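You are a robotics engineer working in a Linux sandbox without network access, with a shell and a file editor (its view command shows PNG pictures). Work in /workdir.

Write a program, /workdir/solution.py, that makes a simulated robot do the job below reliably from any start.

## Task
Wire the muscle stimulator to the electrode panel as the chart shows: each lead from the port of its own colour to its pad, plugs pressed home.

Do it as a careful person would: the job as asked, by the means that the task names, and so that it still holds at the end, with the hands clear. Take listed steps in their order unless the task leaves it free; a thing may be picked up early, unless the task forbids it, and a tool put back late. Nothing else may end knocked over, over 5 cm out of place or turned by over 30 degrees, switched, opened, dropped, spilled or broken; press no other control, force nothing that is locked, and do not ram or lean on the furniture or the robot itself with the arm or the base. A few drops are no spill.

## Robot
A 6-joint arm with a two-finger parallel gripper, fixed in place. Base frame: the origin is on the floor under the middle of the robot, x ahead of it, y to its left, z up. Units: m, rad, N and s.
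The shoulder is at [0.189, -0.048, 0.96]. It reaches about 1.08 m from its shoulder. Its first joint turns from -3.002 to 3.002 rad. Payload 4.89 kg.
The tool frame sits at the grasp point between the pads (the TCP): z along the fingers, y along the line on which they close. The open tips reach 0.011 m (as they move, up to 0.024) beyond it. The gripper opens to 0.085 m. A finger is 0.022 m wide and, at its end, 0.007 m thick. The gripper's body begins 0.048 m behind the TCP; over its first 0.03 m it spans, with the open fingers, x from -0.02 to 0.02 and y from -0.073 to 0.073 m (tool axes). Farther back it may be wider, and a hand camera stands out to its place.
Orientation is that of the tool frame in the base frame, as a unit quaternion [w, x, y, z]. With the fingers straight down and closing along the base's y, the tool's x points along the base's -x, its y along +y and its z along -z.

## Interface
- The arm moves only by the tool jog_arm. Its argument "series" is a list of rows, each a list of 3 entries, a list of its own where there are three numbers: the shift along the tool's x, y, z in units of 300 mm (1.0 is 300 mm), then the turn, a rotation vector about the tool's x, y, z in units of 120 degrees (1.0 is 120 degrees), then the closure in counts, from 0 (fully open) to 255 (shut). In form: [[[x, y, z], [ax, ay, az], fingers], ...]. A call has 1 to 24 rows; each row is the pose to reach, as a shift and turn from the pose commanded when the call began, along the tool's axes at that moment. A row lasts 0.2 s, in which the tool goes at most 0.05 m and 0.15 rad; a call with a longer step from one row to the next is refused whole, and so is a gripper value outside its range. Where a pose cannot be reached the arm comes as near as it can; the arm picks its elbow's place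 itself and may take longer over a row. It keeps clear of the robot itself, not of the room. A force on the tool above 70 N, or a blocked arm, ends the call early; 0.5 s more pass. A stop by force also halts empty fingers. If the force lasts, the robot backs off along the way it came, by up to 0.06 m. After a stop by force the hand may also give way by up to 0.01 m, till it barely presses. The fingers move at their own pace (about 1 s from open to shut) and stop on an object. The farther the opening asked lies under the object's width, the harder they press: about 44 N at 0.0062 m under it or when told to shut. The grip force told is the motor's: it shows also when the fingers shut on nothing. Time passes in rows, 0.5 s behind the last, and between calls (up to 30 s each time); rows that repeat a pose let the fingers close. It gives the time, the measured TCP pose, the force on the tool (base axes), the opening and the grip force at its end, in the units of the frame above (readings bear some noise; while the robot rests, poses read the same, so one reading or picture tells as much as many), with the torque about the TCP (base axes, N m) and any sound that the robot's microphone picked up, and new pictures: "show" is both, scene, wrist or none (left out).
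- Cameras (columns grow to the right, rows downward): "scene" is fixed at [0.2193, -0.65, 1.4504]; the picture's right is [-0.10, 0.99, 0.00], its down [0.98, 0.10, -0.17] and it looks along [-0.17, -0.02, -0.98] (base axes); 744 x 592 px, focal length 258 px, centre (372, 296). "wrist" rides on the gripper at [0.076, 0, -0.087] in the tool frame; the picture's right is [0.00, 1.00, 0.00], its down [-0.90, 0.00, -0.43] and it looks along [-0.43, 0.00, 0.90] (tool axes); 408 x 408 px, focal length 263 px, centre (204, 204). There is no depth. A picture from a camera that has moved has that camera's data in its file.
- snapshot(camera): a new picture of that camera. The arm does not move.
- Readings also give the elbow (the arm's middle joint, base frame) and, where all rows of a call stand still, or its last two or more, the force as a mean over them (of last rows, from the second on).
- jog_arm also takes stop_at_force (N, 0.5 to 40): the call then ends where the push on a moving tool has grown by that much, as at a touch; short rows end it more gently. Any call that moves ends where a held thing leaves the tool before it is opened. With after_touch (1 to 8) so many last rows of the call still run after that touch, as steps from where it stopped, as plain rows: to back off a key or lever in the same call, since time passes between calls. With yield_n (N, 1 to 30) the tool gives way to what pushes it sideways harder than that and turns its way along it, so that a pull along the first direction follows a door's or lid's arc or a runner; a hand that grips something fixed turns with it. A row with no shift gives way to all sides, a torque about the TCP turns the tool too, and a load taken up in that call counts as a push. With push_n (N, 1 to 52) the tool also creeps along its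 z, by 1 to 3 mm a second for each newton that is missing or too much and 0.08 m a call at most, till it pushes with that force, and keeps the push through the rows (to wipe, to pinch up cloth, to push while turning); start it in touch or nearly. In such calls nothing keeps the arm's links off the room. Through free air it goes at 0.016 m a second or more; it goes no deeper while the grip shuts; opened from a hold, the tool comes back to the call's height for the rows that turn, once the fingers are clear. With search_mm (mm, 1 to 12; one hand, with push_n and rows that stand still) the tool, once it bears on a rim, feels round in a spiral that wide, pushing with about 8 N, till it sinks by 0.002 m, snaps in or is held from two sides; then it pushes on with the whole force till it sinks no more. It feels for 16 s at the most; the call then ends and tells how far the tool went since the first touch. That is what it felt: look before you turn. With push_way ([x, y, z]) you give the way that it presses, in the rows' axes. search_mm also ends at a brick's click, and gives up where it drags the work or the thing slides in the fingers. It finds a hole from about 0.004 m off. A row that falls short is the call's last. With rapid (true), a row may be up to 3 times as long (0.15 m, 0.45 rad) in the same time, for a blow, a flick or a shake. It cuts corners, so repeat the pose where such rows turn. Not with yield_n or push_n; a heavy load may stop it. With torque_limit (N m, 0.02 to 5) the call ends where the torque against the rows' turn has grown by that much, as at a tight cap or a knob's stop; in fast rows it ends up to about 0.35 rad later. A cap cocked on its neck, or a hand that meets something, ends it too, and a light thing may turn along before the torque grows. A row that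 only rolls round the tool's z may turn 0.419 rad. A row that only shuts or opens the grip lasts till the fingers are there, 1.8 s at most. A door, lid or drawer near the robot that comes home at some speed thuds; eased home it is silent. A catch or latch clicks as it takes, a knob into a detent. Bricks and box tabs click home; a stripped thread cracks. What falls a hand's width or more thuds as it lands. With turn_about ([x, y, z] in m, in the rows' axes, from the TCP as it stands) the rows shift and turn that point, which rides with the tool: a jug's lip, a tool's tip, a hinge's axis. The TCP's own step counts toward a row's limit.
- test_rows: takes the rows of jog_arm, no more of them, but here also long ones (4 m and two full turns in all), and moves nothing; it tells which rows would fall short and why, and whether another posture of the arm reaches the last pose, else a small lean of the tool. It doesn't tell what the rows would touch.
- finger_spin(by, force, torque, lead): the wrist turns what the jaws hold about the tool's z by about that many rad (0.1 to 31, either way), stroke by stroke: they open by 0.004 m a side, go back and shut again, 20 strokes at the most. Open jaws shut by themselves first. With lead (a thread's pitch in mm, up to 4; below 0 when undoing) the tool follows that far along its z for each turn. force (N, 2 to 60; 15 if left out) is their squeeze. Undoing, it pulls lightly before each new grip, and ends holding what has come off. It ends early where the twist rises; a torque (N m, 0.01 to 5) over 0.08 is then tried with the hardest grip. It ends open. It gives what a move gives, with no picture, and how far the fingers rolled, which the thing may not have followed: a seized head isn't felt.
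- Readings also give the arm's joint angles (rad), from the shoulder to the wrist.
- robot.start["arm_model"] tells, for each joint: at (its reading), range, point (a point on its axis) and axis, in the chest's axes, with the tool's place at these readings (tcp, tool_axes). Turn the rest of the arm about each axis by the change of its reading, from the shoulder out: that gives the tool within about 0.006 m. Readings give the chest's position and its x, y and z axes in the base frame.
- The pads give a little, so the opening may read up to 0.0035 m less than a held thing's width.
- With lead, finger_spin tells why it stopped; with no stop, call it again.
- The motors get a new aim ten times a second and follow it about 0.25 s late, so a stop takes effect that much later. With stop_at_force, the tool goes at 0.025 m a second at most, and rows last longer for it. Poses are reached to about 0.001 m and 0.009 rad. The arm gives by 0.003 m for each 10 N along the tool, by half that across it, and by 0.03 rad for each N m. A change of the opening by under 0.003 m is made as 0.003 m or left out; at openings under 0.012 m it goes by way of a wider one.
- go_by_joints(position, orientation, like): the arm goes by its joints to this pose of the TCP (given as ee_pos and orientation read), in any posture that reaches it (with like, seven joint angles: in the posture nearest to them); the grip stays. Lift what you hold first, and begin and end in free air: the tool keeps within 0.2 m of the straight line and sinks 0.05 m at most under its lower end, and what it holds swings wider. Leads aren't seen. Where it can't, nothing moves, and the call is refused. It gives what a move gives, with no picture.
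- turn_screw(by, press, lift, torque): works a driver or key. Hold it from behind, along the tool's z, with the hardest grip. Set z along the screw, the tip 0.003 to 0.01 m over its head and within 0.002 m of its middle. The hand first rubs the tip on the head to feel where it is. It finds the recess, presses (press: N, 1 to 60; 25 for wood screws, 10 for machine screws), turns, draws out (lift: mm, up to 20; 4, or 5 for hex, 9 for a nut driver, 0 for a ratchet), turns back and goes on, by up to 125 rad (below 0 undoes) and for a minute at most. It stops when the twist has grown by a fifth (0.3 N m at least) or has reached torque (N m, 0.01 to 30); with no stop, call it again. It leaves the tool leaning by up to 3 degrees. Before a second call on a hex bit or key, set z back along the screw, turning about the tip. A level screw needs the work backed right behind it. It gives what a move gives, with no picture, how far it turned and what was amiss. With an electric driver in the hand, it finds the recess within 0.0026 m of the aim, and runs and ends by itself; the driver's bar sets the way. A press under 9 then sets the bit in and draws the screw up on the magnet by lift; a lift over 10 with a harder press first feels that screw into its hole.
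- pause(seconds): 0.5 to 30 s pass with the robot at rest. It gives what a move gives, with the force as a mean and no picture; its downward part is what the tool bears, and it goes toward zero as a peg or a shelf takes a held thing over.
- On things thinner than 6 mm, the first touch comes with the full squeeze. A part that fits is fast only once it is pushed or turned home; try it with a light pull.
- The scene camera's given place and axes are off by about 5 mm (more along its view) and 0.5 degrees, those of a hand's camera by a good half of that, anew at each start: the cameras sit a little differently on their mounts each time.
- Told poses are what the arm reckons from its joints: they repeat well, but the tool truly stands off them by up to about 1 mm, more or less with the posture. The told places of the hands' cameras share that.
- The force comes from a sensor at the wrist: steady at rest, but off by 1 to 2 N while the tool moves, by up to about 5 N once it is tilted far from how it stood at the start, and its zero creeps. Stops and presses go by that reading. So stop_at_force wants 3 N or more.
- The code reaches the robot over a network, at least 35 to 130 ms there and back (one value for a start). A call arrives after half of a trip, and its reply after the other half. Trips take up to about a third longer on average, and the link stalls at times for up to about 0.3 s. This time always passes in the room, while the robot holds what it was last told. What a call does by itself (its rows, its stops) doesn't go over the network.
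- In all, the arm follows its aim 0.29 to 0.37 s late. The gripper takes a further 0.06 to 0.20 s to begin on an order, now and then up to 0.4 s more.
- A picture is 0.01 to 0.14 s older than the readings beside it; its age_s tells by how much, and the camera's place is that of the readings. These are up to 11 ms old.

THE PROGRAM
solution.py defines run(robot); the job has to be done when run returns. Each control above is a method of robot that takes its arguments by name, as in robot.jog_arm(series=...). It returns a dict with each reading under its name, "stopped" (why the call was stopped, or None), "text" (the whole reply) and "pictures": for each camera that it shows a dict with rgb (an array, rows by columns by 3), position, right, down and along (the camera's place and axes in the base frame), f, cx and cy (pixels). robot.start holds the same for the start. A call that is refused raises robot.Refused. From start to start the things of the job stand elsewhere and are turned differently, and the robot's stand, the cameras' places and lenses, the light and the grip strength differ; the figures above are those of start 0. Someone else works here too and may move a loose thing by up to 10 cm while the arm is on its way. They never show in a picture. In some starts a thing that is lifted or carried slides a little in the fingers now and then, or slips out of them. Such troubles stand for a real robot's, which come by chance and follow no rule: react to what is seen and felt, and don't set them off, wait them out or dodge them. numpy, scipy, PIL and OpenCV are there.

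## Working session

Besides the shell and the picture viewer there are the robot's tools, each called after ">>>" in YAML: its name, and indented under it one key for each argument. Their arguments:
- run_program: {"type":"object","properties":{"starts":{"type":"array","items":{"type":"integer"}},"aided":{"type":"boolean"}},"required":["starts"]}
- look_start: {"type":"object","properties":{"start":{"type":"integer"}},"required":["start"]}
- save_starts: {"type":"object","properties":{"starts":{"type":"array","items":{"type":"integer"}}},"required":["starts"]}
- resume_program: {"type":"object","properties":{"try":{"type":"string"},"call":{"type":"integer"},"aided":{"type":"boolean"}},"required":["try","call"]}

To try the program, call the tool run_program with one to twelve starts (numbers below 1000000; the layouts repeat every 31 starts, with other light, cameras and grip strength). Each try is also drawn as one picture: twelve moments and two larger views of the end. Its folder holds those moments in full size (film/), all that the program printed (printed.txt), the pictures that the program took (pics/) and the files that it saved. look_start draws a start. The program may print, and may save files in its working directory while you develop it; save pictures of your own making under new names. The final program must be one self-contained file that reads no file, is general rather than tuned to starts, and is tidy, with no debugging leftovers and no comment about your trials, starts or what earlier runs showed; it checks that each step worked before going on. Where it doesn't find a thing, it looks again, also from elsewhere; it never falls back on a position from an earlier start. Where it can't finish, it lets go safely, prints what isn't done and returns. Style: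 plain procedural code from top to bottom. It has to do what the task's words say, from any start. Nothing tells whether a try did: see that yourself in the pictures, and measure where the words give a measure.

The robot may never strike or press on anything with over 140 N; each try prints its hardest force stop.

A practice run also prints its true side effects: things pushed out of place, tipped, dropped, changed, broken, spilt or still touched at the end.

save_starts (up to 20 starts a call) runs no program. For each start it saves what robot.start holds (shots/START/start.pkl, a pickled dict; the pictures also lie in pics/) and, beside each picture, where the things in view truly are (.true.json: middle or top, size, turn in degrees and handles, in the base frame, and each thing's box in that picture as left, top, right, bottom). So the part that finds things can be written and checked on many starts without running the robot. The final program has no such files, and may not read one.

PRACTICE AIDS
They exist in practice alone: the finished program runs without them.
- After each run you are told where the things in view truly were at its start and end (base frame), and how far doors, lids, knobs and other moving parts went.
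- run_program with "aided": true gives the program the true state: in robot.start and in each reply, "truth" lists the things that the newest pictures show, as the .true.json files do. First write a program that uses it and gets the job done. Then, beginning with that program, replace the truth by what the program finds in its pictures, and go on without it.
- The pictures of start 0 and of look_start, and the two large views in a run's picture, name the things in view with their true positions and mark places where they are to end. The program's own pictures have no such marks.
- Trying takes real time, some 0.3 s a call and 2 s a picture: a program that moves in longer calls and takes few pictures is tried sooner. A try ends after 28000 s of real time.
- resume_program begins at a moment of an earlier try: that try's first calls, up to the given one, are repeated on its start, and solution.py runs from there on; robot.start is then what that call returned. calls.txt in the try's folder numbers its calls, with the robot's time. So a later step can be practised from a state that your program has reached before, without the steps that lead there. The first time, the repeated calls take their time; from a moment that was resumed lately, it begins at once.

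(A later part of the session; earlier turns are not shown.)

>>> run_program:
  starts: [324,325,326,327,328,329,330,331,332,333,334,335]
  aided: false

```text
start 324: the program ran to its end; ended at 821 s after 488 calls; force stops 0; side effects: none; picture: runs/060_start324/film.png
truly, at the start (base frame, m): blue lead middle [0.659, -0.395, 0.743]; blue plug middle [0.89, -0.414, 0.747], turned -163.0 degrees; blue plug middle [0.428, -0.375, 0.747], turned 154.0 degrees; yellow lead middle [0.576, -0.367, 0.743]; yellow plug middle [0.808, -0.37, 0.747], turned 159.0 degrees; yellow plug middle [0.345, -0.364, 0.747], turned 177.0 degrees; green lead middle [0.53, -0.446, 0.743]; green plug middle [0.762, -0.447, 0.747], turned -150.0 degrees; green plug middle [0.299, -0.445, 0.747], turned 167.0 degrees; orange lead middle [0.574, -0.495, 0.743]; orange plug middle [0.806, -0.496, 0.747], turned 160.0 degrees; orange plug middle [0.343, -0.495, 0.747], turned 178.0 degrees; red lead middle [0.55, -0.525, 0.743]; red plug middle [0.782, -0.525, 0.747], turned 175.0 degrees; red plug middle [0.318, -0.525, 0.747], turned 166.0 degrees; green mailer left inner wall middle [0.164, -0.491, 0.741], turned to 0.0 degrees (shut 90.0, open 0.0)
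truly, at the end (base frame, m): blue lead middle [0.478, -0.645, 0.86]; blue plug middle [0.646, -0.605, 0.799], turned -85.0 degrees; blue plug middle [0.317, -0.616, 0.786], turned 95.0 degrees; yellow lead middle [0.57, -0.612, 0.81]; yellow plug middle [0.69, -0.602, 0.799], turned -85.0 degrees; yellow plug middle [0.487, -0.661, 0.786], turned 107.0 degrees; green lead middle [0.614, -0.613, 0.838]; green plug middle [0.778, -0.595, 0.799], turned -84.0 degrees; green plug middle [0.48, -0.599, 0.786], turned 95.0 degrees; orange lead middle [0.469, -0.694, 0.86]; orange plug middle [0.602, -0.608, 0.799], turned -85.0 degrees; orange plug middle [0.324, -0.678, 0.786], turned 95.0 degrees; red lead middle [0.567, -0.654, 0.857]; red plug middle [0.734, -0.599, 0.799], turned -85.0 degrees; red plug middle [0.402, -0.639, 0.786], turned 96.0 degrees; back electrode panel middle [0.407, -0.638, 0.756], turned -174.0 degrees
truly, parts that move: green mailer left inner wall turns from 90 (shut) to 0 (open) degrees: 0 at the start, 0 to 0 on the way, 0 at the end
chart: port 1 to pad D, port 2 to pad C, port 3 to pad A, port 4 to pad E, port 5 to pad B

start 325: the program ran to its end; ended at 721 s after 419 calls; force stops 0; side effects: none; picture: runs/060_start325/film.png
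truly, at the start (base frame, m): blue lead middle [0.53, -0.33, 0.743]; blue plug middle [0.761, -0.338, 0.747], turned -160.0 degrees; blue plug middle [0.298, -0.322, 0.747], turned 157.0 degrees; yellow lead middle [0.611, -0.362, 0.743]; yellow plug middle [0.843, -0.354, 0.747], turned 162.0 degrees; yellow plug middle [0.38, -0.37, 0.747], turned 180.0 degrees; green lead middle [0.524, -0.396, 0.743]; green plug middle [0.755, -0.408, 0.747], turned -153.0 degrees; green plug middle [0.293, -0.384, 0.747], turned 164.0 degrees; orange lead middle [0.512, -0.438, 0.743]; orange plug middle [0.744, -0.442, 0.747], turned 159.0 degrees; orange plug middle [0.281, -0.433, 0.747], turned 177.0 degrees; red lead middle [0.45, -0.481, 0.743]; red plug middle [0.681, -0.485, 0.747], turned 171.0 degrees; red plug middle [0.218, -0.477, 0.747], turned 163.0 degrees; back electrode panel middle [0.363, -0.595, 0.756], turned -171.0 degrees
truly, at the end (base frame, m): blue lead middle [0.427, -0.611, 0.86]; blue plug middle [0.594, -0.567, 0.799], turned -83.0 degrees; blue plug middle [0.272, -0.578, 0.786], turned 97.0 degrees; yellow lead middle [0.542, -0.656, 0.858]; yellow plug middle [0.638, -0.562, 0.799], turned -83.0 degrees; yellow plug middle [0.444, -0.614, 0.786], turned 97.0 degrees; green lead middle [0.563, -0.572, 0.838]; green plug middle [0.726, -0.553, 0.799], turned -84.0 degrees; green plug middle [0.434, -0.552, 0.786], turned 97.0 degrees; orange lead middle [0.423, -0.66, 0.858]; orange plug middle [0.55, -0.572, 0.799], turned -83.0 degrees; orange plug middle [0.282, -0.639, 0.786], turned 97.0 degrees; red lead middle [0.517, -0.614, 0.86]; red plug middle [0.682, -0.558, 0.799], turned -83.0 degrees; red plug middle [0.358, -0.596, 0.786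], turned 85.0 degrees; muscle stimulator middle [0.639, -0.57, 0.762], turned -174.0 degrees
truly, parts that move: green mailer left inner wall turns from 90 (shut) to 0 (open) degrees: 0 at the start, 0 to 0 on the way, 0 at the end; green mailer left back ear turns from 90 (shut) to 0 (open) degrees: 0 at the start, 0 to 0 on the way, 0 at the end; green mailer left wall top turns from 90 (shut) to 0 (open) degrees: 0 at the start, 0 to 0 on the way, 0 at the end; green mailer left outer wall turns from 90 (shut) to 0 (open) degrees: -0 at the start, -0 to -0 on the way, -0 at the end; green mailer left front ear turns from 90 (shut) to 0 (open) degrees: -0 at the start, -0 to -0 on the way, -0 at the end; green mailer left lid wing turns from 90 (shut) to 0 (open) degrees: 0 at the start, 0 to 0 on the way, 0 at the end; green mailer front wall turns from 90 (shut) to 0 (open) degrees: 0 at the start, 0 to 0 on the way, 0 at the end
chart: port 1 to pad D, port 2 to pad C, port 3 to pad A, port 4 to pad E, port 5 to pad B

start 326: the program ran to its end; ended at 726 s after 456 calls; force stops 0; side effects: none; picture: runs/060_start326/film.png
truly, at the start (base frame, m): blue lead middle [0.342, -0.424, 0.744]; blue plug middle [0.342, -0.193, 0.747], turned -86.0 degrees; yellow lead middle [0.398, -0.581, 0.744]; yellow plug middle [0.451, -0.356, 0.747], turned 170.0 degrees; green lead middle [0.332, -0.509, 0.743]; green plug middle [0.336, -0.277, 0.747], turned -65.0 degrees; orange lead middle [0.373, -0.498, 0.743]; orange plug middle [0.375, -0.267, 0.747], turned -102.0 degrees; red lead middle [0.406, -0.541, 0.743]; red plug middle [0.411, -0.313, 0.747], turned -56.0 degrees; muscle stimulator middle [0.545, -0.357, 0.762],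 turned -89.0 degrees; black thumb nut middle [0.495, -0.143, 0.747], turned 90.0 degrees; curved keeper rail middle [0.455, -0.09, 0.765], turned 0.0 degrees; black thumb nut middle [0.415, -0.143, 0.747], turned 90.0 degrees; wiring chart middle [0.734, -0.427, 0.873], turned -85.0 degrees; teal roller middle [0.335, -0.01, 0.768], turned -90.0 degrees
truly, at the end (base frame, m): blue lead middle [0.55, -0.574, 0.859]; blue plug middle [0.538, -0.401, 0.799], turned -2.0 degrees; blue plug middle [0.497, -0.73, 0.786], turned 179.0 degrees; yellow lead middle [0.617, -0.473, 0.859]; yellow plug middle [0.537, -0.357, 0.799], turned -1.0 degrees; yellow plug middle [0.565, -0.568, 0.786], turned 178.0 degrees; green lead middle [0.537, -0.437, 0.843]; green plug middle [0.535, -0.269, 0.799], turned -2.0 degrees; green plug middle [0.503, -0.566, 0.786], turned 179.0 degrees; orange lead middle [0.599, -0.594, 0.861]; orange plug middle [0.539, -0.445, 0.799], turned -1.0 degrees; orange plug middle [0.559, -0.732, 0.786], turned 179.0 degrees; red lead middle [0.568, -0.488, 0.857]; red plug middle [0.536, -0.313, 0.799], turned -2.0 degrees; red plug middle [0.531, -0.649, 0.786], turned 178.0 degrees; wiring chart middle [0.734, -0.427, 0.873], turned -85.0 degrees
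truly, parts that move: green mailer left inner wall turns from 90 (shut) to 0 (open) degrees: 0 at the start, 0 to 0 on the way, 0 at the end; green mailer left lid wing turns from 90 (shut) to 0 (open) degrees: 0 at the start, 0 to 0 on the way, 0 at the end; green mailer left back ear turns from 90 (shut) to 0 (open) degrees: 0 at the start, 0 to 0 on the way, 0 at the end; green mailer left wall top turns from 90 (shut) to 0 (open) degrees: 0 at the start, 0 to 0 on the way, 0 at the end; green mailer left outer wall turns from 90 (shut) to 0 (open) degrees: -0 at the start, -0 to -0 on the way, -0 at the end; green mailer left front ear turns from 90 (shut) to 0 (open) degrees: -0 at the start, -0 to -0 on the way, -0 at the end
chart: port 1 to pad D, port 2 to pad C, port 3 to pad A, port 4 to pad E, port 5 to pad B

start 327: the program ran to its end; ended at 824 s after 473 calls; force stops 0; side effects: none; picture: runs/060_start327/film.png
truly, at the start (base frame, m): blue lead middle [0.633, -0.366, 0.744]; blue plug middle [0.855, -0.422, 0.747], turned 111.0 degrees; blue plug middle [0.413, -0.337, 0.747], turned 130.0 degrees; yellow lead middle [0.616, -0.367, 0.744]; yellow plug middle [0.846, -0.379, 0.747], turned -91.0 degrees; yellow plug middle [0.386, -0.373, 0.747], turned 112.0 degrees; green lead middle [0.533, -0.392, 0.744]; green plug middle [0.765, -0.388, 0.747], turned -175.0 degrees; green plug middle [0.302, -0.391, 0.747], turned 177.0 degrees; orange lead middle [0.615, -0.377, 0.744]; orange plug middle [0.841, -0.331, 0.747], turned 122.0 degrees; orange plug middle [0.389, -0.428, 0.747], turned -81.0 degrees; red lead middle [0.521, -0.445, 0.743]; red plug middle [0.752, -0.457, 0.747], turned 171.0 degrees;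 red plug middle [0.289, -0.432, 0.747], turned -169.0 degrees
truly, at the end (base frame, m): blue lead middle [0.498, -0.574, 0.818]; blue plug middle [0.638, -0.604, 0.799], turned -93.0 degrees; blue plug middle [0.32, -0.564, 0.786], turned 178.0 degrees; yellow lead middle [0.54, -0.582, 0.812]; yellow plug middle [0.682, -0.609, 0.799], turned -94.0 degrees; yellow plug middle [0.487, -0.617, 0.786], turned 134.0 degrees; green lead middle [0.612, -0.637, 0.816]; green plug middle [0.769, -0.618, 0.799], turned -93.0 degrees; green plug middle [0.484, -0.555, 0.786], turned -2.0 degrees; orange lead middle [0.466, -0.583, 0.804]; orange plug middle [0.594, -0.6, 0.799], turned -105.0 degrees; orange plug middle [0.323, -0.626, 0.786], turned -180.0 degrees; red lead middle [0.558, -0.644, 0.81]; red plug middle [0.726, -0.614, 0.799], turned -93.0 degrees; red plug middle [0.403, -0.591, 0.786], turned 87.0 degrees; muscle stimulator middle [0.681, -0.617, 0.762], turned 174.0 degrees
chart: port 1 to pad D, port 2 to pad C, port 3 to pad A, port 4 to pad E, port 5 to pad B

start 328: the program ran to its end; ended at 854 s after 537 calls; force stops 0; side effects: none; picture: runs/060_start328/film.png
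truly, at the start (base frame, m): blue lead middle [0.626, -0.325, 0.744]; blue plug middle [0.855, -0.362, 0.747], turned 160.0 degrees; blue plug middle [0.397, -0.294, 0.747], turned -163.0 degrees; yellow lead middle [0.621, -0.424, 0.743]; yellow plug middle [0.851, -0.402, 0.747], turned 105.0 degrees; yellow plug middle [0.39, -0.447, 0.747], turned 38.0 degrees; green lead middle [0.54, -0.335, 0.743]; green plug middle [0.77, -0.336, 0.747], turned -180.0 degrees; green plug middle [0.31, -0.317, 0.747], turned 164.0 degrees; orange lead middle [0.612, -0.316, 0.744]; orange plug middle [0.836, -0.32, 0.747], turned 166.0 degrees; orange plug middle [0.385, -0.341, 0.747], turned -155.0 degrees; red lead middle [0.543, -0.419, 0.743]; red plug middle [0.771, -0.437, 0.747], turned 165.0 degrees; red plug middle [0.312, -0.429, 0.747], turned 138.0 degrees; green mailer left inner wall middle [0.164, -0.391, 0.741], turned to 0.0 degrees (shut 90.0, open 0.0)
truly, at the end (base frame, m): blue lead middle [0.504, -0.526, 0.827]; blue plug middle [0.644, -0.512, 0.799], turned -88.0 degrees; blue plug middle [0.338, -0.522, 0.786], turned 93.0 degrees; yellow lead middle [0.58, -0.539, 0.819]; yellow plug middle [0.688, -0.512, 0.799], turned -89.0 degrees; yellow plug middle [0.501, -0.588, 0.786], turned 93.0 degrees; green lead middle [0.634, -0.498, 0.812]; green plug middle [0.776, -0.511, 0.799], turned -89.0 degrees; green plug middle [0.502, -0.526, 0.786], turned 92.0 degrees; orange lead middle [0.466, -0.519, 0.801]; orange plug middle [0.599, -0.512, 0.799], turned -89.0 degrees; orange plug middle [0.337, -0.584, 0.786], turned 93.0 degrees; red lead middle [0.576, -0.582, 0.838]; red plug middle [0.731, -0.512, 0.799], turned -89.0 degrees; red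 plug middle [0.42, -0.555, 0.786], turned 92.0 degrees; muscle stimulator middle [0.688, -0.52, 0.762], turned -180.0 degrees
truly, parts that move: green mailer left inner wall turns from 90 (shut) to 0 (open) degrees: 0 at the start, 0 to 0 on the way, 0 at the end
chart: port 1 to pad D, port 2 to pad C, port 3 to pad A, port 4 to pad E, port 5 to pad B

start 329: the program ran to its end; ended at 724 s after 427 calls; force stops 0; side effects: none; picture: runs/060_start329/film.png
truly, at the start (base frame, m): blue lead middle [0.526, -0.271, 0.743]; blue plug middle [0.758, -0.28, 0.747], turned -160.0 degrees; blue plug middle [0.295, -0.261, 0.747], turned 156.0 degrees; yellow lead middle [0.455, -0.321, 0.743]; yellow plug middle [0.686, -0.324, 0.747], turned 159.0 degrees; yellow plug middle [0.223, -0.318, 0.747], turned 177.0 degrees; green lead middle [0.596, -0.35, 0.743]; green plug middle [0.827, -0.365, 0.747], turned -154.0 degrees; green plug middle [0.365, -0.334, 0.747], turned 164.0 degrees; orange lead middle [0.476, -0.384, 0.743]; orange plug middle [0.707, -0.391, 0.747], turned 158.0 degrees; orange plug middle [0.244, -0.376, 0.747], turned 176.0 degrees; red lead middle [0.449, -0.416, 0.743]; red plug middle [0.68, -0.421, 0.747], turned 171.0 degrees; red plug middle [0.217, -0.411, 0.747], turned 163.0 degrees; green mailer left lid wing middle [0.025, -0.566, 0.741], turned to 0.0 degrees (shut 90.0, open 0.0)
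truly, at the end (base frame, m): blue lead middle [0.419, -0.582, 0.854]; blue plug middle [0.596, -0.566, 0.799], turned -86.0 degrees; blue plug middle [0.272, -0.539, 0.786], turned 6.0 degrees; yellow lead middle [0.507, -0.582, 0.814]; yellow plug middle [0.64, -0.559, 0.799], turned -84.0 degrees; yellow plug middle [0.444, -0.573, 0.786], turned 5.0 degrees; green lead middle [0.57, -0.58, 0.854]; green plug middle [0.727, -0.545, 0.799], turned -85.0 degrees; green plug middle [0.434, -0.512, 0.786], turned 95.0 degrees; orange lead middle [0.413, -0.641, 0.861]; orange plug middle [0.553, -0.573, 0.799], turned -84.0 degrees; orange plug middle [0.282, -0.6, 0.786], turned 95.0 degrees; red lead middle [0.514, -0.595, 0.855]; red plug middle [0.683, -0.552, 0.799], turned -85.0 degrees; red plug middle [0.358, -0.556, 0.786], turned 84.0 degrees; muscle stimulator middle [0.641, -0.567, 0.762], turned -171.0 degrees
truly, parts that move: green mailer left lid wing turns from 90 (shut) to 0 (open) degrees: 0 at the start, 0 to 0 on the way, 0 at the end; green mailer left inner wall turns from 90 (shut) to 0 (open) degrees: 0 at the start, 0 to 0 on the way, 0 at the end
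chart: port 1 to pad D, port 2 to pad C, port 3 to pad A, port 4 to pad E, port 5 to pad B

start 330: the program ran to its end; ended at 783 s after 483 calls; force stops 0; side effects: none; picture: runs/060_start330/film.png
truly, at the start (base frame, m): blue lead middle [0.644, -0.262, 0.743]; blue plug middle [0.875, -0.262, 0.747], turned -158.0 degrees; blue plug middle [0.412, -0.262, 0.747], turned 159.0 degrees; yellow lead middle [0.532, -0.348, 0.743]; yellow plug middle [0.763, -0.333, 0.747], turned 164.0 degrees; yellow plug middle [0.301, -0.363, 0.747], turned -178.0 degrees; green lead middle [0.531, -0.428, 0.743]; green plug middle [0.763, -0.439, 0.747], turned -149.0 degrees; green plug middle [0.3, -0.418, 0.747], turned 159.0 degrees; orange lead middle [0.628, -0.388, 0.743]; orange plug middle [0.86, -0.387, 0.747], turned 161.0 degrees; orange plug middle [0.396, -0.388, 0.747], turned 177.0 degrees; red lead middle [0.615, -0.416, 0.743]; red plug middle [0.847, -0.416, 0.747], turned 109.0 degrees; red plug middle [0.384, -0.407, 0.747], turned 105.0 degrees; back electrode panel middle [0.468, -0.519, 0.756], turned 177.0 degrees
truly, at the end (base frame, m): blue lead middle [0.529, -0.537, 0.859]; blue plug middle [0.695, -0.51, 0.799], turned -89.0 degrees; blue plug middle [0.382, -0.484, 0.786], turned 91.0 degrees; yellow lead middle [0.635, -0.599, 0.855]; yellow plug middle [0.739, -0.507, 0.799], turned -89.0 degrees; yellow plug middle [0.543, -0.554, 0.786], turned 90.0 degrees; green lead middle [0.679, -0.553, 0.853]; green plug middle [0.826, -0.501, 0.799], turned -89.0 degrees; green plug middle [0.546, -0.492, 0.786], turned 90.0 degrees; orange lead middle [0.516, -0.559, 0.812]; orange plug middle [0.651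, -0.513, 0.799], turned -89.0 degrees; orange plug middle [0.379, -0.546, 0.786], turned 91.0 degrees; red lead middle [0.617, -0.553, 0.856]; red plug middle [0.782, -0.504, 0.799], turned -90.0 degrees; red plug middle [0.463, -0.519, 0.786], turned 80.0 degrees; muscle stimulator middle [0.739, -0.515, 0.762], turned -176.0 degrees
truly, parts that move: green mailer left inner wall turns from 90 (shut) to 0 (open) degrees: 0 at the start, 0 to 0 on the way, 0 at the end
chart: port 1 to pad D, port 2 to pad C, port 3 to pad A, port 4 to pad E, port 5 to pad B

start 331: the program ran to its end; ended at 699 s after 426 calls; force stops 0; side effects: none; picture: runs/060_start331/film.png
truly, at the start (base frame, m): blue lead middle [0.28, -0.575, 0.743]; blue plug middle [0.28, -0.344, 0.747], turned -68.0 degrees; yellow lead middle [0.314, -0.451, 0.743]; yellow plug middle [0.322, -0.22, 0.747], turned -112.0 degrees; green lead middle [0.355, -0.502, 0.743]; green plug middle [0.354, -0.27, 0.747], turned -60.0 degrees; orange lead middle [0.426, -0.481, 0.743]; orange plug middle [0.457, -0.254, 0.747], turned -145.0 degrees; red lead middle [0.43, -0.499, 0.744]; red plug middle [0.424, -0.268, 0.747], turned -6.0 degrees; muscle stimulator middle [0.555, -0.36, 0.762], turned -92.0 degrees; back electrode panel middle [0.521, -0.631, 0.756], turned -93.0 degrees; wiring chart middle [0.759, -0.531, 0.873], turned -99.0 degrees; black thumb nut middle [0.495, -0.143, 0.747], turned 90.0 degrees; curved keeper rail middle [0.455, -0.09, 0.765], turned 0.0 degrees
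truly, at the end (base frame, m): blue lead middle [0.56, -0.569, 0.812]; blue plug middle [0.546, -0.404, 0.799], turned -4.0 degrees; blue plug middle [0.485, -0.717, 0.786], turned 175.0 degrees; yellow lead middle [0.619, -0.467, 0.807]; yellow plug middle [0.547, -0.36, 0.799], turned -4.0 degrees; yellow plug middle [0.556, -0.556, 0.786], turned 176.0 degrees; green lead middle [0.541, -0.432, 0.836]; green plug middle [0.55, -0.272, 0.799], turned -5.0 degrees; green plug middle [0.494, -0.553, 0.786], turned 175.0 degrees; orange lead middle [0.553, -0.586, 0.84]; orange plug middle [0.544, -0.448, 0.799], turned -4.0 degrees; orange plug middle [0.547, -0.72, 0.786], turned -151.0 degrees; red lead middle [0.579, -0.487, 0.845]; red plug middle [0.549, -0.316, 0.799], turned -4.0 degrees; red plug middle [0.521, -0.636, 0.786], turned 164.0 degrees; muscle stimulator middle [0.555, -0.36, 0.762], turned -92.0 degrees
truly, parts that move: green mailer left inner wall turns from 90 (shut) to 0 (open) degrees: 0 at the start, 0 to 0 on the way, 0 at the end; green mailer left lid wing turns from 90 (shut) to 0 (open) degrees: 0 at the start, 0 to 0 on the way, 0 at the end; green mailer left back ear turns from 90 (shut) to 0 (open) degrees: 0 at the start, 0 to 0 on the way, 0 at the end; green mailer left outer wall turns from 90 (shut) to 0 (open) degrees: -0 at the start, -0 to -0 on the way, -0 at the end; green mailer left wall top turns from 90 (shut) to 0 (open) degrees: 0 at the start, 0 to 0 on the way, 0 at the end
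chart: port 1 to pad D, port 2 to pad C, port 3 to pad A, port 4 to pad E, port 5 to pad B

start 332: the program ran to its end; ended at 723 s after 438 calls; force stops 0; side effects: none; picture: runs/060_start332/film.png
truly, at the start (base frame, m): blue lead middle [0.602, -0.268, 0.743]; blue plug middle [0.834, -0.269, 0.747], turned -158.0 degrees; blue plug middle [0.37, -0.267, 0.747], turned 158.0 degrees; yellow lead middle [0.527, -0.323, 0.743]; yellow plug middle [0.758, -0.314, 0.747], turned 9.0 degrees; yellow plug middle [0.295, -0.335, 0.747], turned 33.0 degrees; green lead middle [0.624, -0.34, 0.743]; green plug middle [0.855, -0.353, 0.747], turned -175.0 degrees; green plug middle [0.393, -0.335, 0.747], turned -84.0 degrees; orange lead middle [0.687, -0.355, 0.744]; orange plug middle [0.912, -0.299, 0.747], turned 146.0 degrees; orange plug middle [0.461, -0.4, 0.747], turned -140.0 degrees; red lead middle [0.595, -0.423, 0.743]; red plug middle [0.826, -0.417, 0.747], turned 174.0 degrees; red plug middle [0.363, -0.43, 0.747], turned 166.0 degrees
truly, at the end (base frame, m): blue lead middle [0.53, -0.543, 0.852]; blue plug middle [0.696, -0.495, 0.799], turned -89.0 degrees; blue plug middle [0.376, -0.51, 0.786], turned 91.0 degrees; yellow lead middle [0.618, -0.548, 0.813]; yellow plug middle [0.74, -0.499, 0.799], turned -90.0 degrees; yellow plug middle [0.539, -0.575, 0.786], turned 12.0 degrees; green lead middle [0.671, -0.505, 0.82]; green plug middle [0.827, -0.505, 0.799], turned -89.0 degrees; green plug middle [0.54, -0.513, 0.786], turned 89.0 degrees; orange lead middle [0.538, -0.575, 0.813]; orange plug middle [0.652, -0.493, 0.799], turned -132.0 degrees; orange plug middle [0.375, -0.572, 0.786],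 turned -180.0 degrees; red lead middle [0.616, -0.561, 0.845]; red plug middle [0.784, -0.502, 0.799], turned -90.0 degrees; red plug middle [0.458, -0.542, 0.786], turned 1.0 degrees; muscle stimulator middle [0.739, -0.507, 0.762], turned 176.0 degrees
truly, parts that move: green mailer left inner wall turns from 90 (shut) to 0 (open) degrees: 0 at the start, 0 to 0 on the way, 0 at the end
chart: port 1 to pad D, port 2 to pad C, port 3 to pad A, port 4 to pad E, port 5 to pad B

start 333: the program ran to its end; ended at 716 s after 428 calls; force stops 0; side effects: none; picture: runs/060_start333/film.png
truly, at the start (base frame, m): blue lead middle [0.649, -0.287, 0.743]; blue plug middle [0.879, -0.312, 0.747], turned -158.0 degrees; blue plug middle [0.418, -0.262, 0.747], turned 148.0 degrees; yellow lead middle [0.66, -0.334, 0.743]; yellow plug middle [0.891, -0.352, 0.747], turned 31.0 degrees; yellow plug middle [0.428, -0.315, 0.747], turned 2.0 degrees; green lead middle [0.541, -0.334, 0.744]; green plug middle [0.758, -0.272, 0.747], turned 170.0 degrees; green plug middle [0.311, -0.343, 0.747], turned 71.0 degrees; orange lead middle [0.534, -0.388, 0.743]; orange plug middle [0.766, -0.381, 0.747], turned 162.0 degrees; orange plug middle [0.303, -0.394, 0.747], turned 180.0 degrees; red lead middle [0.601, -0.424, 0.743]; red plug middle [0.833, -0.436, 0.747], turned 169.0 degrees; red plug middle [0.37, -0.411, 0.747], turned 161.0 degrees
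truly, at the end (base frame, m): blue lead middle [0.488, -0.534, 0.832]; blue plug middle [0.649, -0.577, 0.799], turned -82.0 degrees; blue plug middle [0.318, -0.523, 0.786], turned 88.0 degrees; yellow lead middle [0.565, -0.557, 0.838]; yellow plug middle [0.69, -0.561, 0.799], turned -82.0 degrees; yellow plug middle [0.49, -0.554, 0.786], turned 145.0 degrees; green lead middle [0.617, -0.571, 0.847]; green plug middle [0.772, -0.529, 0.799], turned -82.0 degrees; green plug middle [0.479, -0.493, 0.786], turned 100.0 degrees; orange lead middle [0.454, -0.641, 0.844]; orange plug middle [0.608, -0.593, 0.8], turned -81.0 degrees; orange plug middle [0.329, -0.584, 0.786], turned 9.0 degrees; red lead middle [0.563, -0.587, 0.837]; red plug middle [0.731, -0.545, 0.799], turned -83.0 degrees; red plug middle [0.404, -0.538, 0.786], turned 99.0 degrees; back electrode panel middle [0.409, -0.537, 0.756], turned -169.0 degrees
chart: port 1 to pad D, port 2 to pad C, port 3 to pad A, port 4 to pad E, port 5 to pad B

start 334: the program ran to its end; ended at 653 s after 417 calls; force stops 0; side effects: none; picture: runs/060_start334/film.png
truly, at the start (base frame, m): blue lead middle [0.57, -0.294, 0.743]; blue plug middle [0.802, -0.287, 0.747], turned -156.0 degrees; blue plug middle [0.339, -0.3, 0.747], turned 160.0 degrees; yellow lead middle [0.663, -0.269, 0.743]; yellow plug middle [0.895, -0.271, 0.747], turned 160.0 degrees; yellow plug middle [0.432, -0.267, 0.747], turned 178.0 degrees; green lead middle [0.719, -0.333, 0.743]; green plug middle [0.949, -0.309, 0.747], turned -30.0 degrees; green plug middle [0.488, -0.338, 0.747], turned 10.0 degrees; orange lead middle [0.617, -0.378, 0.743]; orange plug middle [0.848, -0.393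, 0.747], turned 156.0 degrees; orange plug middle [0.386, -0.362, 0.747], turned 174.0 degrees; red lead middle [0.67, -0.422, 0.743]; red plug middle [0.901, -0.432, 0.747], turned 169.0 degrees; red plug middle [0.438, -0.412, 0.747], turned 161.0 degrees; green mailer left inner wall middle [0.264, -0.391, 0.741], turned to 0.0 degrees (shut 90.0, open 0.0)
truly, at the end (base frame, m): blue lead middle [0.579, -0.546, 0.854]; blue plug middle [0.749, -0.499, 0.799], turned -86.0 degrees; blue plug middle [0.429, -0.526, 0.786], turned 4.0 degrees; yellow lead middle [0.672, -0.545, 0.812]; yellow plug middle [0.793, -0.503, 0.799], turned -87.0 degrees; yellow plug middle [0.6, -0.565, 0.786], turned 16.0 degrees; green lead middle [0.726, -0.504, 0.822]; green plug middle [0.881, -0.51, 0.799], turned -87.0 degrees; green plug middle [0.592, -0.503, 0.786], turned 93.0 degrees; orange lead middle [0.581, -0.599, 0.832]; orange plug middle [0.705, -0.496, 0.799], turned -85.0 degrees; orange plug middle [0.438, -0.588, 0.786], turned 94.0 degrees; red lead middle [0.674, -0.569, 0.849]; red plug middle [0.837, -0.506, 0.799], turned -87.0 degrees; red plug middle [0.515, -0.545, 0.786], turned 93.0 degrees; back electrode panel middle [0.52, -0.545, 0.756], turned -172.0 degrees
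truly, parts that move: green mailer left inner wall turns from 90 (shut) to 0 (open) degrees: 0 at the start, 0 to 0 on the way, 0 at the end
chart: port 1 to pad D, port 2 to pad C, port 3 to pad A, port 4 to pad E, port 5 to pad B

start 335: the program ran to its end; ended at 652 s after 394 calls; force stops 0; side effects: none; picture: runs/060_start335/film.png
truly, at the start (base frame, m): blue lead middle [0.591, -0.29, 0.743]; blue plug middle [0.822, -0.305, 0.747], turned -162.0 degrees; blue plug middle [0.36, -0.274, 0.747], turned 155.0 degrees; yellow lead middle [0.436, -0.31, 0.743]; yellow plug middle [0.667, -0.304, 0.747], turned 162.0 degrees; yellow plug middle [0.204, -0.316, 0.747], turned 180.0 degrees; green lead middle [0.42, -0.434, 0.743]; green plug middle [0.652, -0.437, 0.747], turned -151.0 degrees; green plug middle [0.188, -0.431, 0.747], turned 167.0 degrees; orange lead middle [0.521, -0.346, 0.743]; orange plug middle [0.752, -0.321, 0.747], turned 166.0 degrees; orange plug middle [0.291, -0.371, 0.747], turned -176.0 degrees; red lead middle [0.518, -0.391, 0.743]; red plug middle [0.749, -0.374, 0.747], turned 176.0 degrees; red plug middle [0.287, -0.408, 0.747], turned 168.0 degrees; back electrode panel middle [0.36, -0.525, 0.756], turned 180.0 degrees
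truly, at the end (base frame, m): blue lead middle [0.429, -0.542, 0.857]; blue plug middle [0.604, -0.525, 0.799], turned -95.0 degrees; blue plug middle [0.273, -0.494, 0.786], turned 84.0 degrees; yellow lead middle [0.53, -0.613, 0.853]; yellow plug middle [0.647, -0.535, 0.799], turned -95.0 degrees; yellow plug middle [0.437, -0.556, 0.786], turned 96.0 degrees; green lead middle [0.564, -0.568, 0.856]; green plug middle [0.733, -0.555, 0.799], turned -96.0 degrees; green plug middle [0.437, -0.494, 0.786], turned -5.0 degrees; orange lead middle [0.416, -0.587, 0.857]; orange plug middle [0.561, -0.515, 0.799], turned -95.0 degrees; orange plug middle [0.273, -0.556, 0.786], turned 86.0 degrees; red lead middle [0.512, -0.566, 0.855]; red plug middle [0.69, -0.545, 0.799], turned -95.0 degrees; red plug middle [0.355, -0.525, 0.786], turned -4.0 degrees; muscle stimulator middle [0.646, -0.543, 0.762], turned 167.0 degrees
chart: port 1 to pad D, port 2 to pad C, port 3 to pad A, port 4 to pad E, port 5 to pad B
```

```bash
cd /workdir && for d in runs/059_start*; do echo "== $d $(wc -l < $d/printed.txt) $(tail -n +2 $d/printed.txt)"; done; grep -n "^def " solution.py; sed -n 1,12p runs/059_start313/calls.txt
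```

```text
== runs/059_start312 1 
== runs/059_start313 1 
== runs/059_start314 1 
== runs/059_start315 1 
== runs/059_start316 1 
== runs/059_start317 1 
== runs/059_start318 1 
== runs/059_start319 1 
== runs/059_start320 1 
== runs/059_start321 1 
== runs/059_start322 1 
== runs/059_start323 1 
61:def unit(v):
65:def level(angle):
69:def bearing(v):
73:def wrap(angle):
77:def circle(radius):
81:def axes(pose):
87:def shifted(pose, by):
91:def arm_posture(pose):
117:def unwound(pose):
124:def line(start, end, step=0.04, turn=0.12):
133:def tool():
139:def here():
145:def jog(rows, **options):
154:def follow(poses, **options):
167:def route(start, *stops, step=0.04):
174:def move(*stops, step=0.04, **options):
179:def set_grip(count):
184:def press(force, rows=4):
189:def grip_for(gap):
195:def snapshot():
203:def camera(view, mount=None):
209:def project(view, points, mount=None):
216:def on_plane(view, pixels, height):
224:def sample(view, image, points):
231:def plane_grid(origin, yaw, half_x, half_y, cell):
238:def hand_blocks(gap):
254:def unhidden(view):
265:def viewpoint(target, distance, heading, slant=0.0):
274:def box_points(box, local):
280:def face_pattern(kind, cell):
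304:def match_box(view, kind, around, span, yaws, cell=0.004):
326:def find_holes(view, box):
348:def locate_box(view, guess, span, turn):
365:def search_boxes():
398:def fit_mount(sightings, felt=None):
416:def set_bench():
424:def bench(right, ahead, up=0.0):
429:def socket(k, number):
433:def sockets_of(colour):
438:def free_sockets(colour):
442:def anchors(colour):
447:def feel_table(box):
460:def calibrate():
495:def find_bench():
506:def unbleach(shades, bleached):
517:def tint(view):
532:def colour_shares(shades):
539:def chart_dots(view):
555:def read_chart():
574:def plug_axes(plug):
579:def table_map(views, centre, half_x, half_y):
601:def cell_of(chart, points):
608:def spot_plugs(chart, colour):
642:def outline_patch(view, colour, centre, R, margin, held=False):
661:def outline_misses(patch, centre, R, swell):
679:def fit_plug(plug, views):
710:def fits(colour, misfit):
715:def measure_plug(plug, views):
735:def slide_along(patch, centre, R):
746:def seen_at(chart, point, height):
752:def follow_lead(chart, plug):
769:def far_end(view, colour, origin):
781:def covered_length(chart, ends):
801:def between(start, end, count):
805:def hand_balls(gap):
823:def body_balls(pose, gap):
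835:def block_distance(points, centre, R, half):
840:def box_axes(box):
844:def box_distance(points):
849:def ground(point):
856:def hard_room(balls, plugs=()):
873:def arches():
887:def brushing(balls):
894:def hazard(poses, gap, hold=None):
911:def best_way(start, end, gap, hold=None):
928:def travel(end):
934:def look(target, distance, heading, slant=0.0):
945:def within_reach(plug):
950:def believable(plug):
957:def follow_box(view, k):
967:def overview():
982:def loose_plugs(views):
993:def survey():
1015:def held_point(hold, along):
1020:def corner_pose(corner, heading, lean):
1026:def grasp_pose(plug, grasp):
1035:def foreign_gap(chart, others, point, yaw):
1044:def room_at(pose, gap, plugs):
1053:def plan_grasp(chart, plug, styles=((0.785, 0), (0.7, 0), (0.61, 0)), skews=(0.0, 0.1, -0.1, 0.18, -0.18),
1073:def sight_again(plug, view):
1084:def see_tilt(plug):
1092:def holding(width=2 * PLUG_HALF):
1097:def rise_clear():
1101:def make_hold(colour, centre, way):
1108:def lay_flat(plug):
1117:def take(plug, grasp):
1152:def set_down(pose, hold=None):
1164:def on_table(point):
1169:def overstretch(colour, point):
1174:def better_place(chart, plug, pose):
1199:def plan_body_lift(chart, plug):
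1205:def plan_pin_lift(chart, plug):
1214:def lift_aside(chart, plug, grasp):
1222:def plan_pinch(chart, colour, spots, gap):
1236:def plan_draw(chart, plug):
1241:def pinch(pose, gap):
1258:def draw_aside(chart, plug, plan):
1273:def haul_in(chart, colour):
1286:def plan_slide(chart, plug):
1300:def slide_aside(chart, plug, plan):
1332:def shift_plug(chart, plug):
1351:def pin_pose(hold, point, heading):
1357:def leads_at(view, points, colours):
1363:def lying_by(view, hole, colours):
1379:def sweep(start, end):
1397:def clear_socket(where, colour):
1414:def clear_run_up(cables, hole, heading):
1423:def hooking(hole, heading):
1430:def plan_approach(hold, where, cables, fouled):
1454:def stands(view, colour, where):
1462:def box_shows(view, k):
1469:def fouling(view, colour, hole, heading):
1479:def hover_over(hold, where, cables):
1497:def draw_up(by):
1501:def standing_out(hold, hole):
1507:def aim(view, hold, where):
1520:def come_in(hold, hole, heading, run_up):
1530:def probe(hold, hole, heading):
1552:def held_sideways():
1561:def touch_top(top):
1573:def press_top(out):
1581:def comb(hole, heading, lean, way):
1593:def back_off(heading):
1599:def press_home(hole, heading):
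1619:def plug_in(hold, where, cables):
1645:def press_again(where):
1662:def brushed(where):
1669:def check_plugs():
1687:def choose(chart):
1710:def work_on(chart, colour, plug, where, grasp):
1732:def wire():
1750:def let_go():
1758:def run(robot):
1 2.8 s jog_arm
2 2.9 s snapshot
3 9.1 s jog_arm
4 9.2 s snapshot
5 15.0 s jog_arm
6 15.0 s snapshot
7 17.6 s jog_arm
8 17.7 s snapshot
9 21.1 s jog_arm
10 21.1 s snapshot
11 23.9 s jog_arm
12 24.0 s snapshot
```

View /workdir/runs/060_start327/film.png

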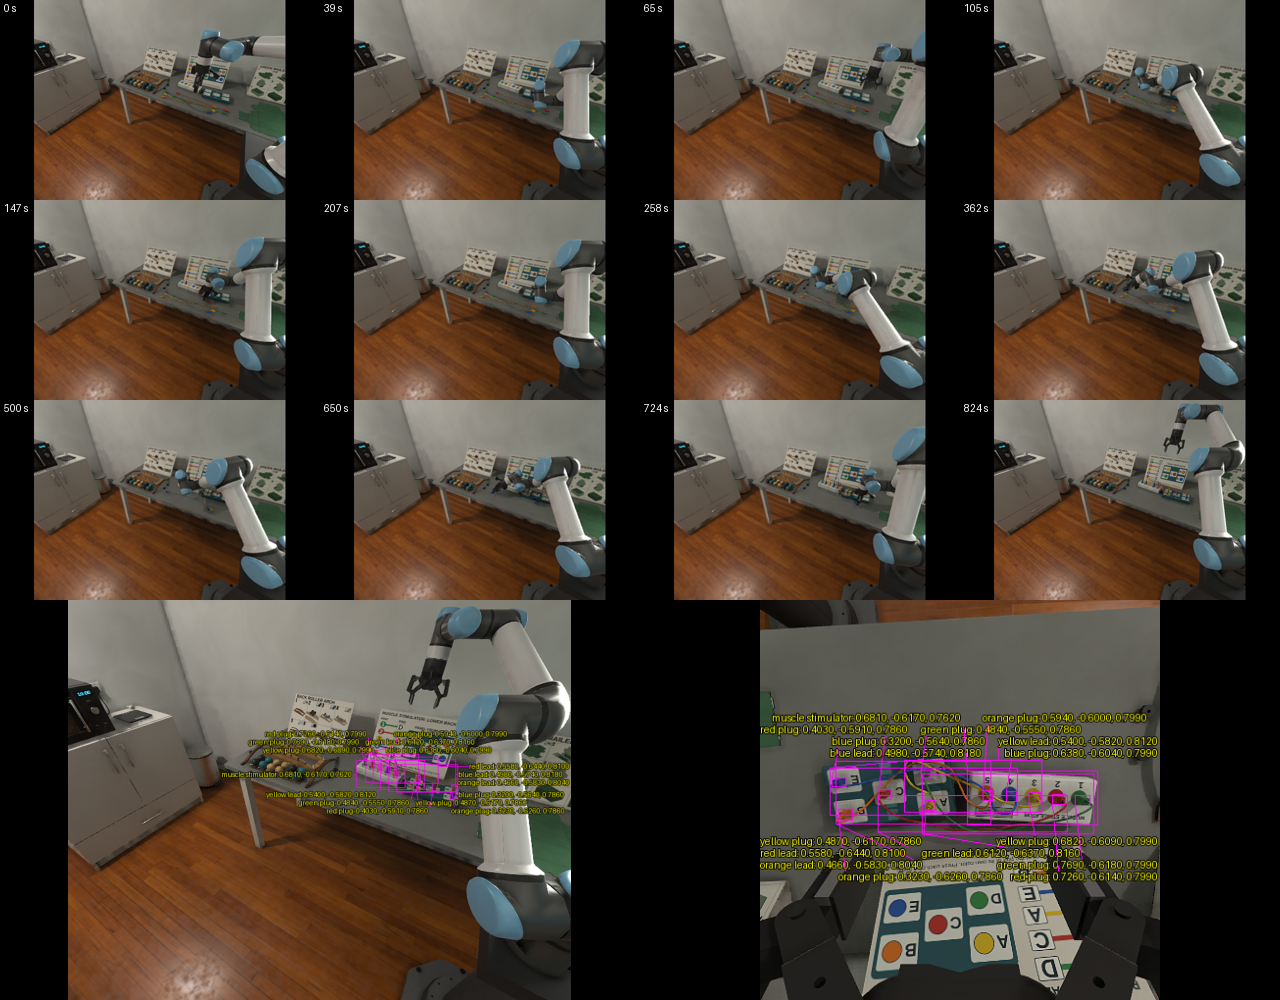

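```bash
cd /workdir && for d in runs/060_start*; do echo "== $d $(wc -l < $d/printed.txt) $(tail -n +2 $d/printed.txt)"; done; md5sum solution.py runs/060_start335/solution.py runs/058_start300/solution.py; grep -nE "truth|open\(|pickle|imwrite|\.save|start [0-9]|trial|earlier run|TODO|debug" solution.py; grep -n "print(" solution.py; sed -n 1,60p solution.py; sed -n 1665,1779p solution.py; ls runs/060_start327/pics | tail -4
```

```text
== runs/060_start324 1 
== runs/060_start325 1 
== runs/060_start326 1 
== runs/060_start327 1 
== runs/060_start328 1 
== runs/060_start329 1 
== runs/060_start330 1 
== runs/060_start331 1 
== runs/060_start332 1 
== runs/060_start333 1 
== runs/060_start334 1 
== runs/060_start335 1 
ddff2d746e63b6f8a336919213287bb0  solution.py
ddff2d746e63b6f8a336919213287bb0  runs/060_start335/solution.py
ddff2d746e63b6f8a336919213287bb0  runs/058_start300/solution.py
1766:        print("chart:", ", ".join(f"port {port + 1} to pad {PAD_NAMES[pad]}" for port, pad in enumerate(S.pads)))
1770:        print("stopped:", reason)
1773:        print("not done: no lead is wired")
1777:            print(f"not done: {lead} is not plugged in")
1779:            print(f"not done: a plug of {lead} does not go fully home")
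"""Wire the muscle stimulator to the electrode panel as the chart shows.

The hand camera finds the two boxes, calibrates itself on their sockets and reads the chart.  Each plug is
taken off the table with the hand leaning back, so that a quarter turn stands it upright over its socket.
A hand pose is [x, y, z, heading, pitch]: the heading points to the camera's side of the hand, the fingers
lean towards it by the pitch, and they always close along a level line.
"""
import itertools
from collections import Counter
from types import SimpleNamespace

import cv2
import numpy as np
from scipy import ndimage, optimize, sparse, spatial
from scipy.sparse.csgraph import dijkstra
from scipy.spatial.transform import Rotation

UP = np.array([0.0, 0.0, 1.0])

# The arm and its hand
ARM_BASE = np.array([0.06, 0.0, 0.96])
UPPER_ARM, FOREARM, ARM_OFFSET, WRIST_LINK, HAND_LENGTH = 0.425, 0.392, 0.134, 0.1, 0.242
CAMERA_AT = np.array([0.076, 0.0, -0.087])
CAMERA_TILT = 0.445
PAD_TIP, PAD_HALF_WIDTH = 0.024, 0.011
OPEN, SHUT = 0, 255
LIGHT_TOUCH, TUG = 6, 6.5

# The boxes, in their own axes (to the right, to the back)
STIMULATOR = SimpleNamespace(
    name="stimulator", half=(0.12, 0.045), height=0.045, blank=(0.022, -0.028),
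    holes=np.array([[0.044 * k, -0.007] for k in range(-2, 3)]))
PANEL = SimpleNamespace(
    name="panel", half=(0.125, 0.0625), height=0.032, blank=(0.005, -0.037),
    holes=np.array([[-0.077, 0.031], [0.087, 0.031], [0.005, 0.0], [-0.077, -0.031], [0.087, -0.031]]))
PAD_NAMES = "ABCDE"

# A plug, from its body's middle
BODY_HALF, PLUG_HALF, PIN_LENGTH, COLLAR_LENGTH = 0.014, 0.007, 0.010, 0.010
LEAD_LENGTH, LEAD_RADIUS, PIN_WIDTH = 0.42, 0.002, 0.003

# How far a pin sinks to count as in its hole; how far a plug stands out before it snaps in, at home, and if it is gone
SUNK, DETENT, HOME_WITHIN, NO_PLUG = 0.002, 0.004, 0.0013, -0.004

# The sides from which the hand may come to a socket, counted from the front
TURNS = np.arange(-1.4, 1.41, 0.2)

# Fruitless tries in a row after which a lead is put off, after which it is given up, and tries in all
PUT_OFF, MOST_TRIES, MOST_ROUNDS = 6, 12, 45

# What the program knows at present
S = SimpleNamespace()


class GiveUp(Exception):
    """The job cannot be carried on."""


# ---------------------------------------------------------------- geometry

    offsets = [socket(*where) - socket(*later) for later in order[order.index(where) + 1:]]
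    return any(offset @ level(S.front) > 0.03 and np.linalg.norm(offset) < 0.075 for offset in offsets)


def check_plugs():
    """Look at the plugs, and feel those that do not show, stood high or were brushed; all after a pop or a tug."""
    overview()
    doubted = [where for where, out in S.filled.items()
               if out > HOME_WITHIN or brushed(where) or S.events["pop"] or S.events["tug"]]
    for k, box in enumerate(S.boxes):
        unseen = [colour for colour in range(5) if sockets_of(colour)[k] not in doubted]
        for turn, slant in ((0.0, 0.8), (-0.5, 1.0), (0.5, 0.7)):
            view = unseen and look(box.top, 0.3, S.front + turn, slant)
            unseen = [colour for colour in unseen if not (view and stands(view, colour, sockets_of(colour)[k]))]
        doubted += [sockets_of(colour)[k] for colour in unseen]
    S.events.clear()
    for where in sorted(doubted, key=lambda where: socket(*where) @ level(S.front)):
        press_again(where)


# ---------------------------------------------------------------- the job

def choose(chart):
    """The next lead, with its plug, socket and grasp: one once begun, else one that lies on top, back pads first."""
    options = []
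    for colour in (colour for colour in range(5) if free_sockets(colour) and S.tries[colour] < MOST_TRIES):
        sockets, plugs = free_sockets(colour), [plug for plug in chart.plugs if plug.colour == colour]
        port, pad = (socket(*where) for where in sockets_of(colour))
        price = 120 * (pad - S.boxes[1].top) @ level(S.front) - 2 * colour
        price += 2 * max(0, S.tries[colour] - 1) + 200 * (S.tries[colour] >= PUT_OFF)
        if len(sockets) == 1:
            price -= 100
        else:
            hidden = covered_length(chart, plugs) if len(plugs) == 2 else 1.5
            price += 15 * np.clip(hidden - 0.7, 0, 2.5) + 0.1 * hidden
        if not plugs:
            options.append((price + 40, colour, None, None, None))
            continue
        end = S.tries[colour] // 4 % len(plugs)
        plug = sorted(plugs, key=lambda plug: plug.centre @ (pad - port))[end]
        grasp = plan_grasp(chart, plug)
        options.append((price + (min(grasp.price, 3) if grasp else 3), colour, plug, sockets[end], grasp))
    return min(options, key=lambda option: option[0])[1:] if options else None


def work_on(chart, colour, plug, where, grasp):
    """Plug a plug in, or move it to where that can be done; True if it is home."""
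    if plug is None:
        haul_in(chart, colour)
        return False
    if S.tries[colour] > 1 or plug.centre[2] - ground(plug.centre) > PLUG_HALF + 0.0015:
        see_tilt(plug)
        grasp = plan_grasp(chart, plug)
    if grasp is None or grasp.price > 7 or plug.rise < -0.9 or S.fumbles[colour] > 1:
        S.fumbles[colour] = 0
        shift_plug(chart, plug)
        return False
    cables = clear_socket(where, colour)
    hold = take(plug, grasp)
    if hold and plug_in(hold, where, cables):
        return True
    S.fumbles[colour] += 1
    if hold and S.grip == SHUT:
        set_down(hold.taken_at, hold)
    return False


def wire():
    """Plug in one plug after the other, until a last look finds them all in place or nothing more helps."""
    for _ in range(MOST_ROUNDS):
        if len(S.filled) == 10:
            check_plugs()
        if len(S.filled) == 10:
            return
        chart = survey()
        choice = choose(chart)
        if choice is None:
            return
        colour = choice[0]
        S.tries[colour] += 1
        if work_on(chart, *choice):
            S.tries, S.shifts = [min(tries, PUT_OFF) for tries in S.tries], Counter()
            S.tries[colour] = S.fumbles[colour] = 0


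def let_go():
    """Lower whatever the fingers hold till it touches, release it, and lift the hand away."""
    if S.grip == SHUT and S.reading["finger_gap"] > 0.001:
        move(np.r_[here()[:2], S.table + 0.02, here()[3:]], stop_at_force=4)
    set_grip(grip_for(0.03))
    rise_clear()


def run(robot):
    S.robot, S.reading, S.grip, S.mount = robot, robot.start, OPEN, np.zeros(6)
    S.joint_range = np.delete(np.array(robot.start["arm_model"]["range"], float), 2, axis=0)
    S.hands, S.filled, S.pads, S.habit, S.known_table = {}, {}, [], [0.0, 0.0], None
    S.tries, S.fumbles, S.shifts, S.events, S.missed = [0] * 5, [0] * 5, Counter(), Counter(), []
    try:
        find_bench()
        S.pads = read_chart()
        print("chart:", ", ".join(f"port {port + 1} to pad {PAD_NAMES[pad]}" for port, pad in enumerate(S.pads)))
        wire()
        overview()
    except (GiveUp, robot.Refused) as reason:
        print("stopped:", reason)
        let_go()
    if not S.pads:
        print("not done: no lead is wired")
    for colour, pad in enumerate(S.pads):
        lead = f"the lead from port {colour + 1} to pad {PAD_NAMES[pad]}"
        if free_sockets(colour):
            print(f"not done: {lead} is not plugged in")
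        elif max(S.filled[where] for where in sockets_of(colour)) > HOME_WITHIN:
            print(f"not done: a plug of {lead} does not go fully home")
510_wrist.json
510_wrist.png
526_wrist.json
526_wrist.png
```

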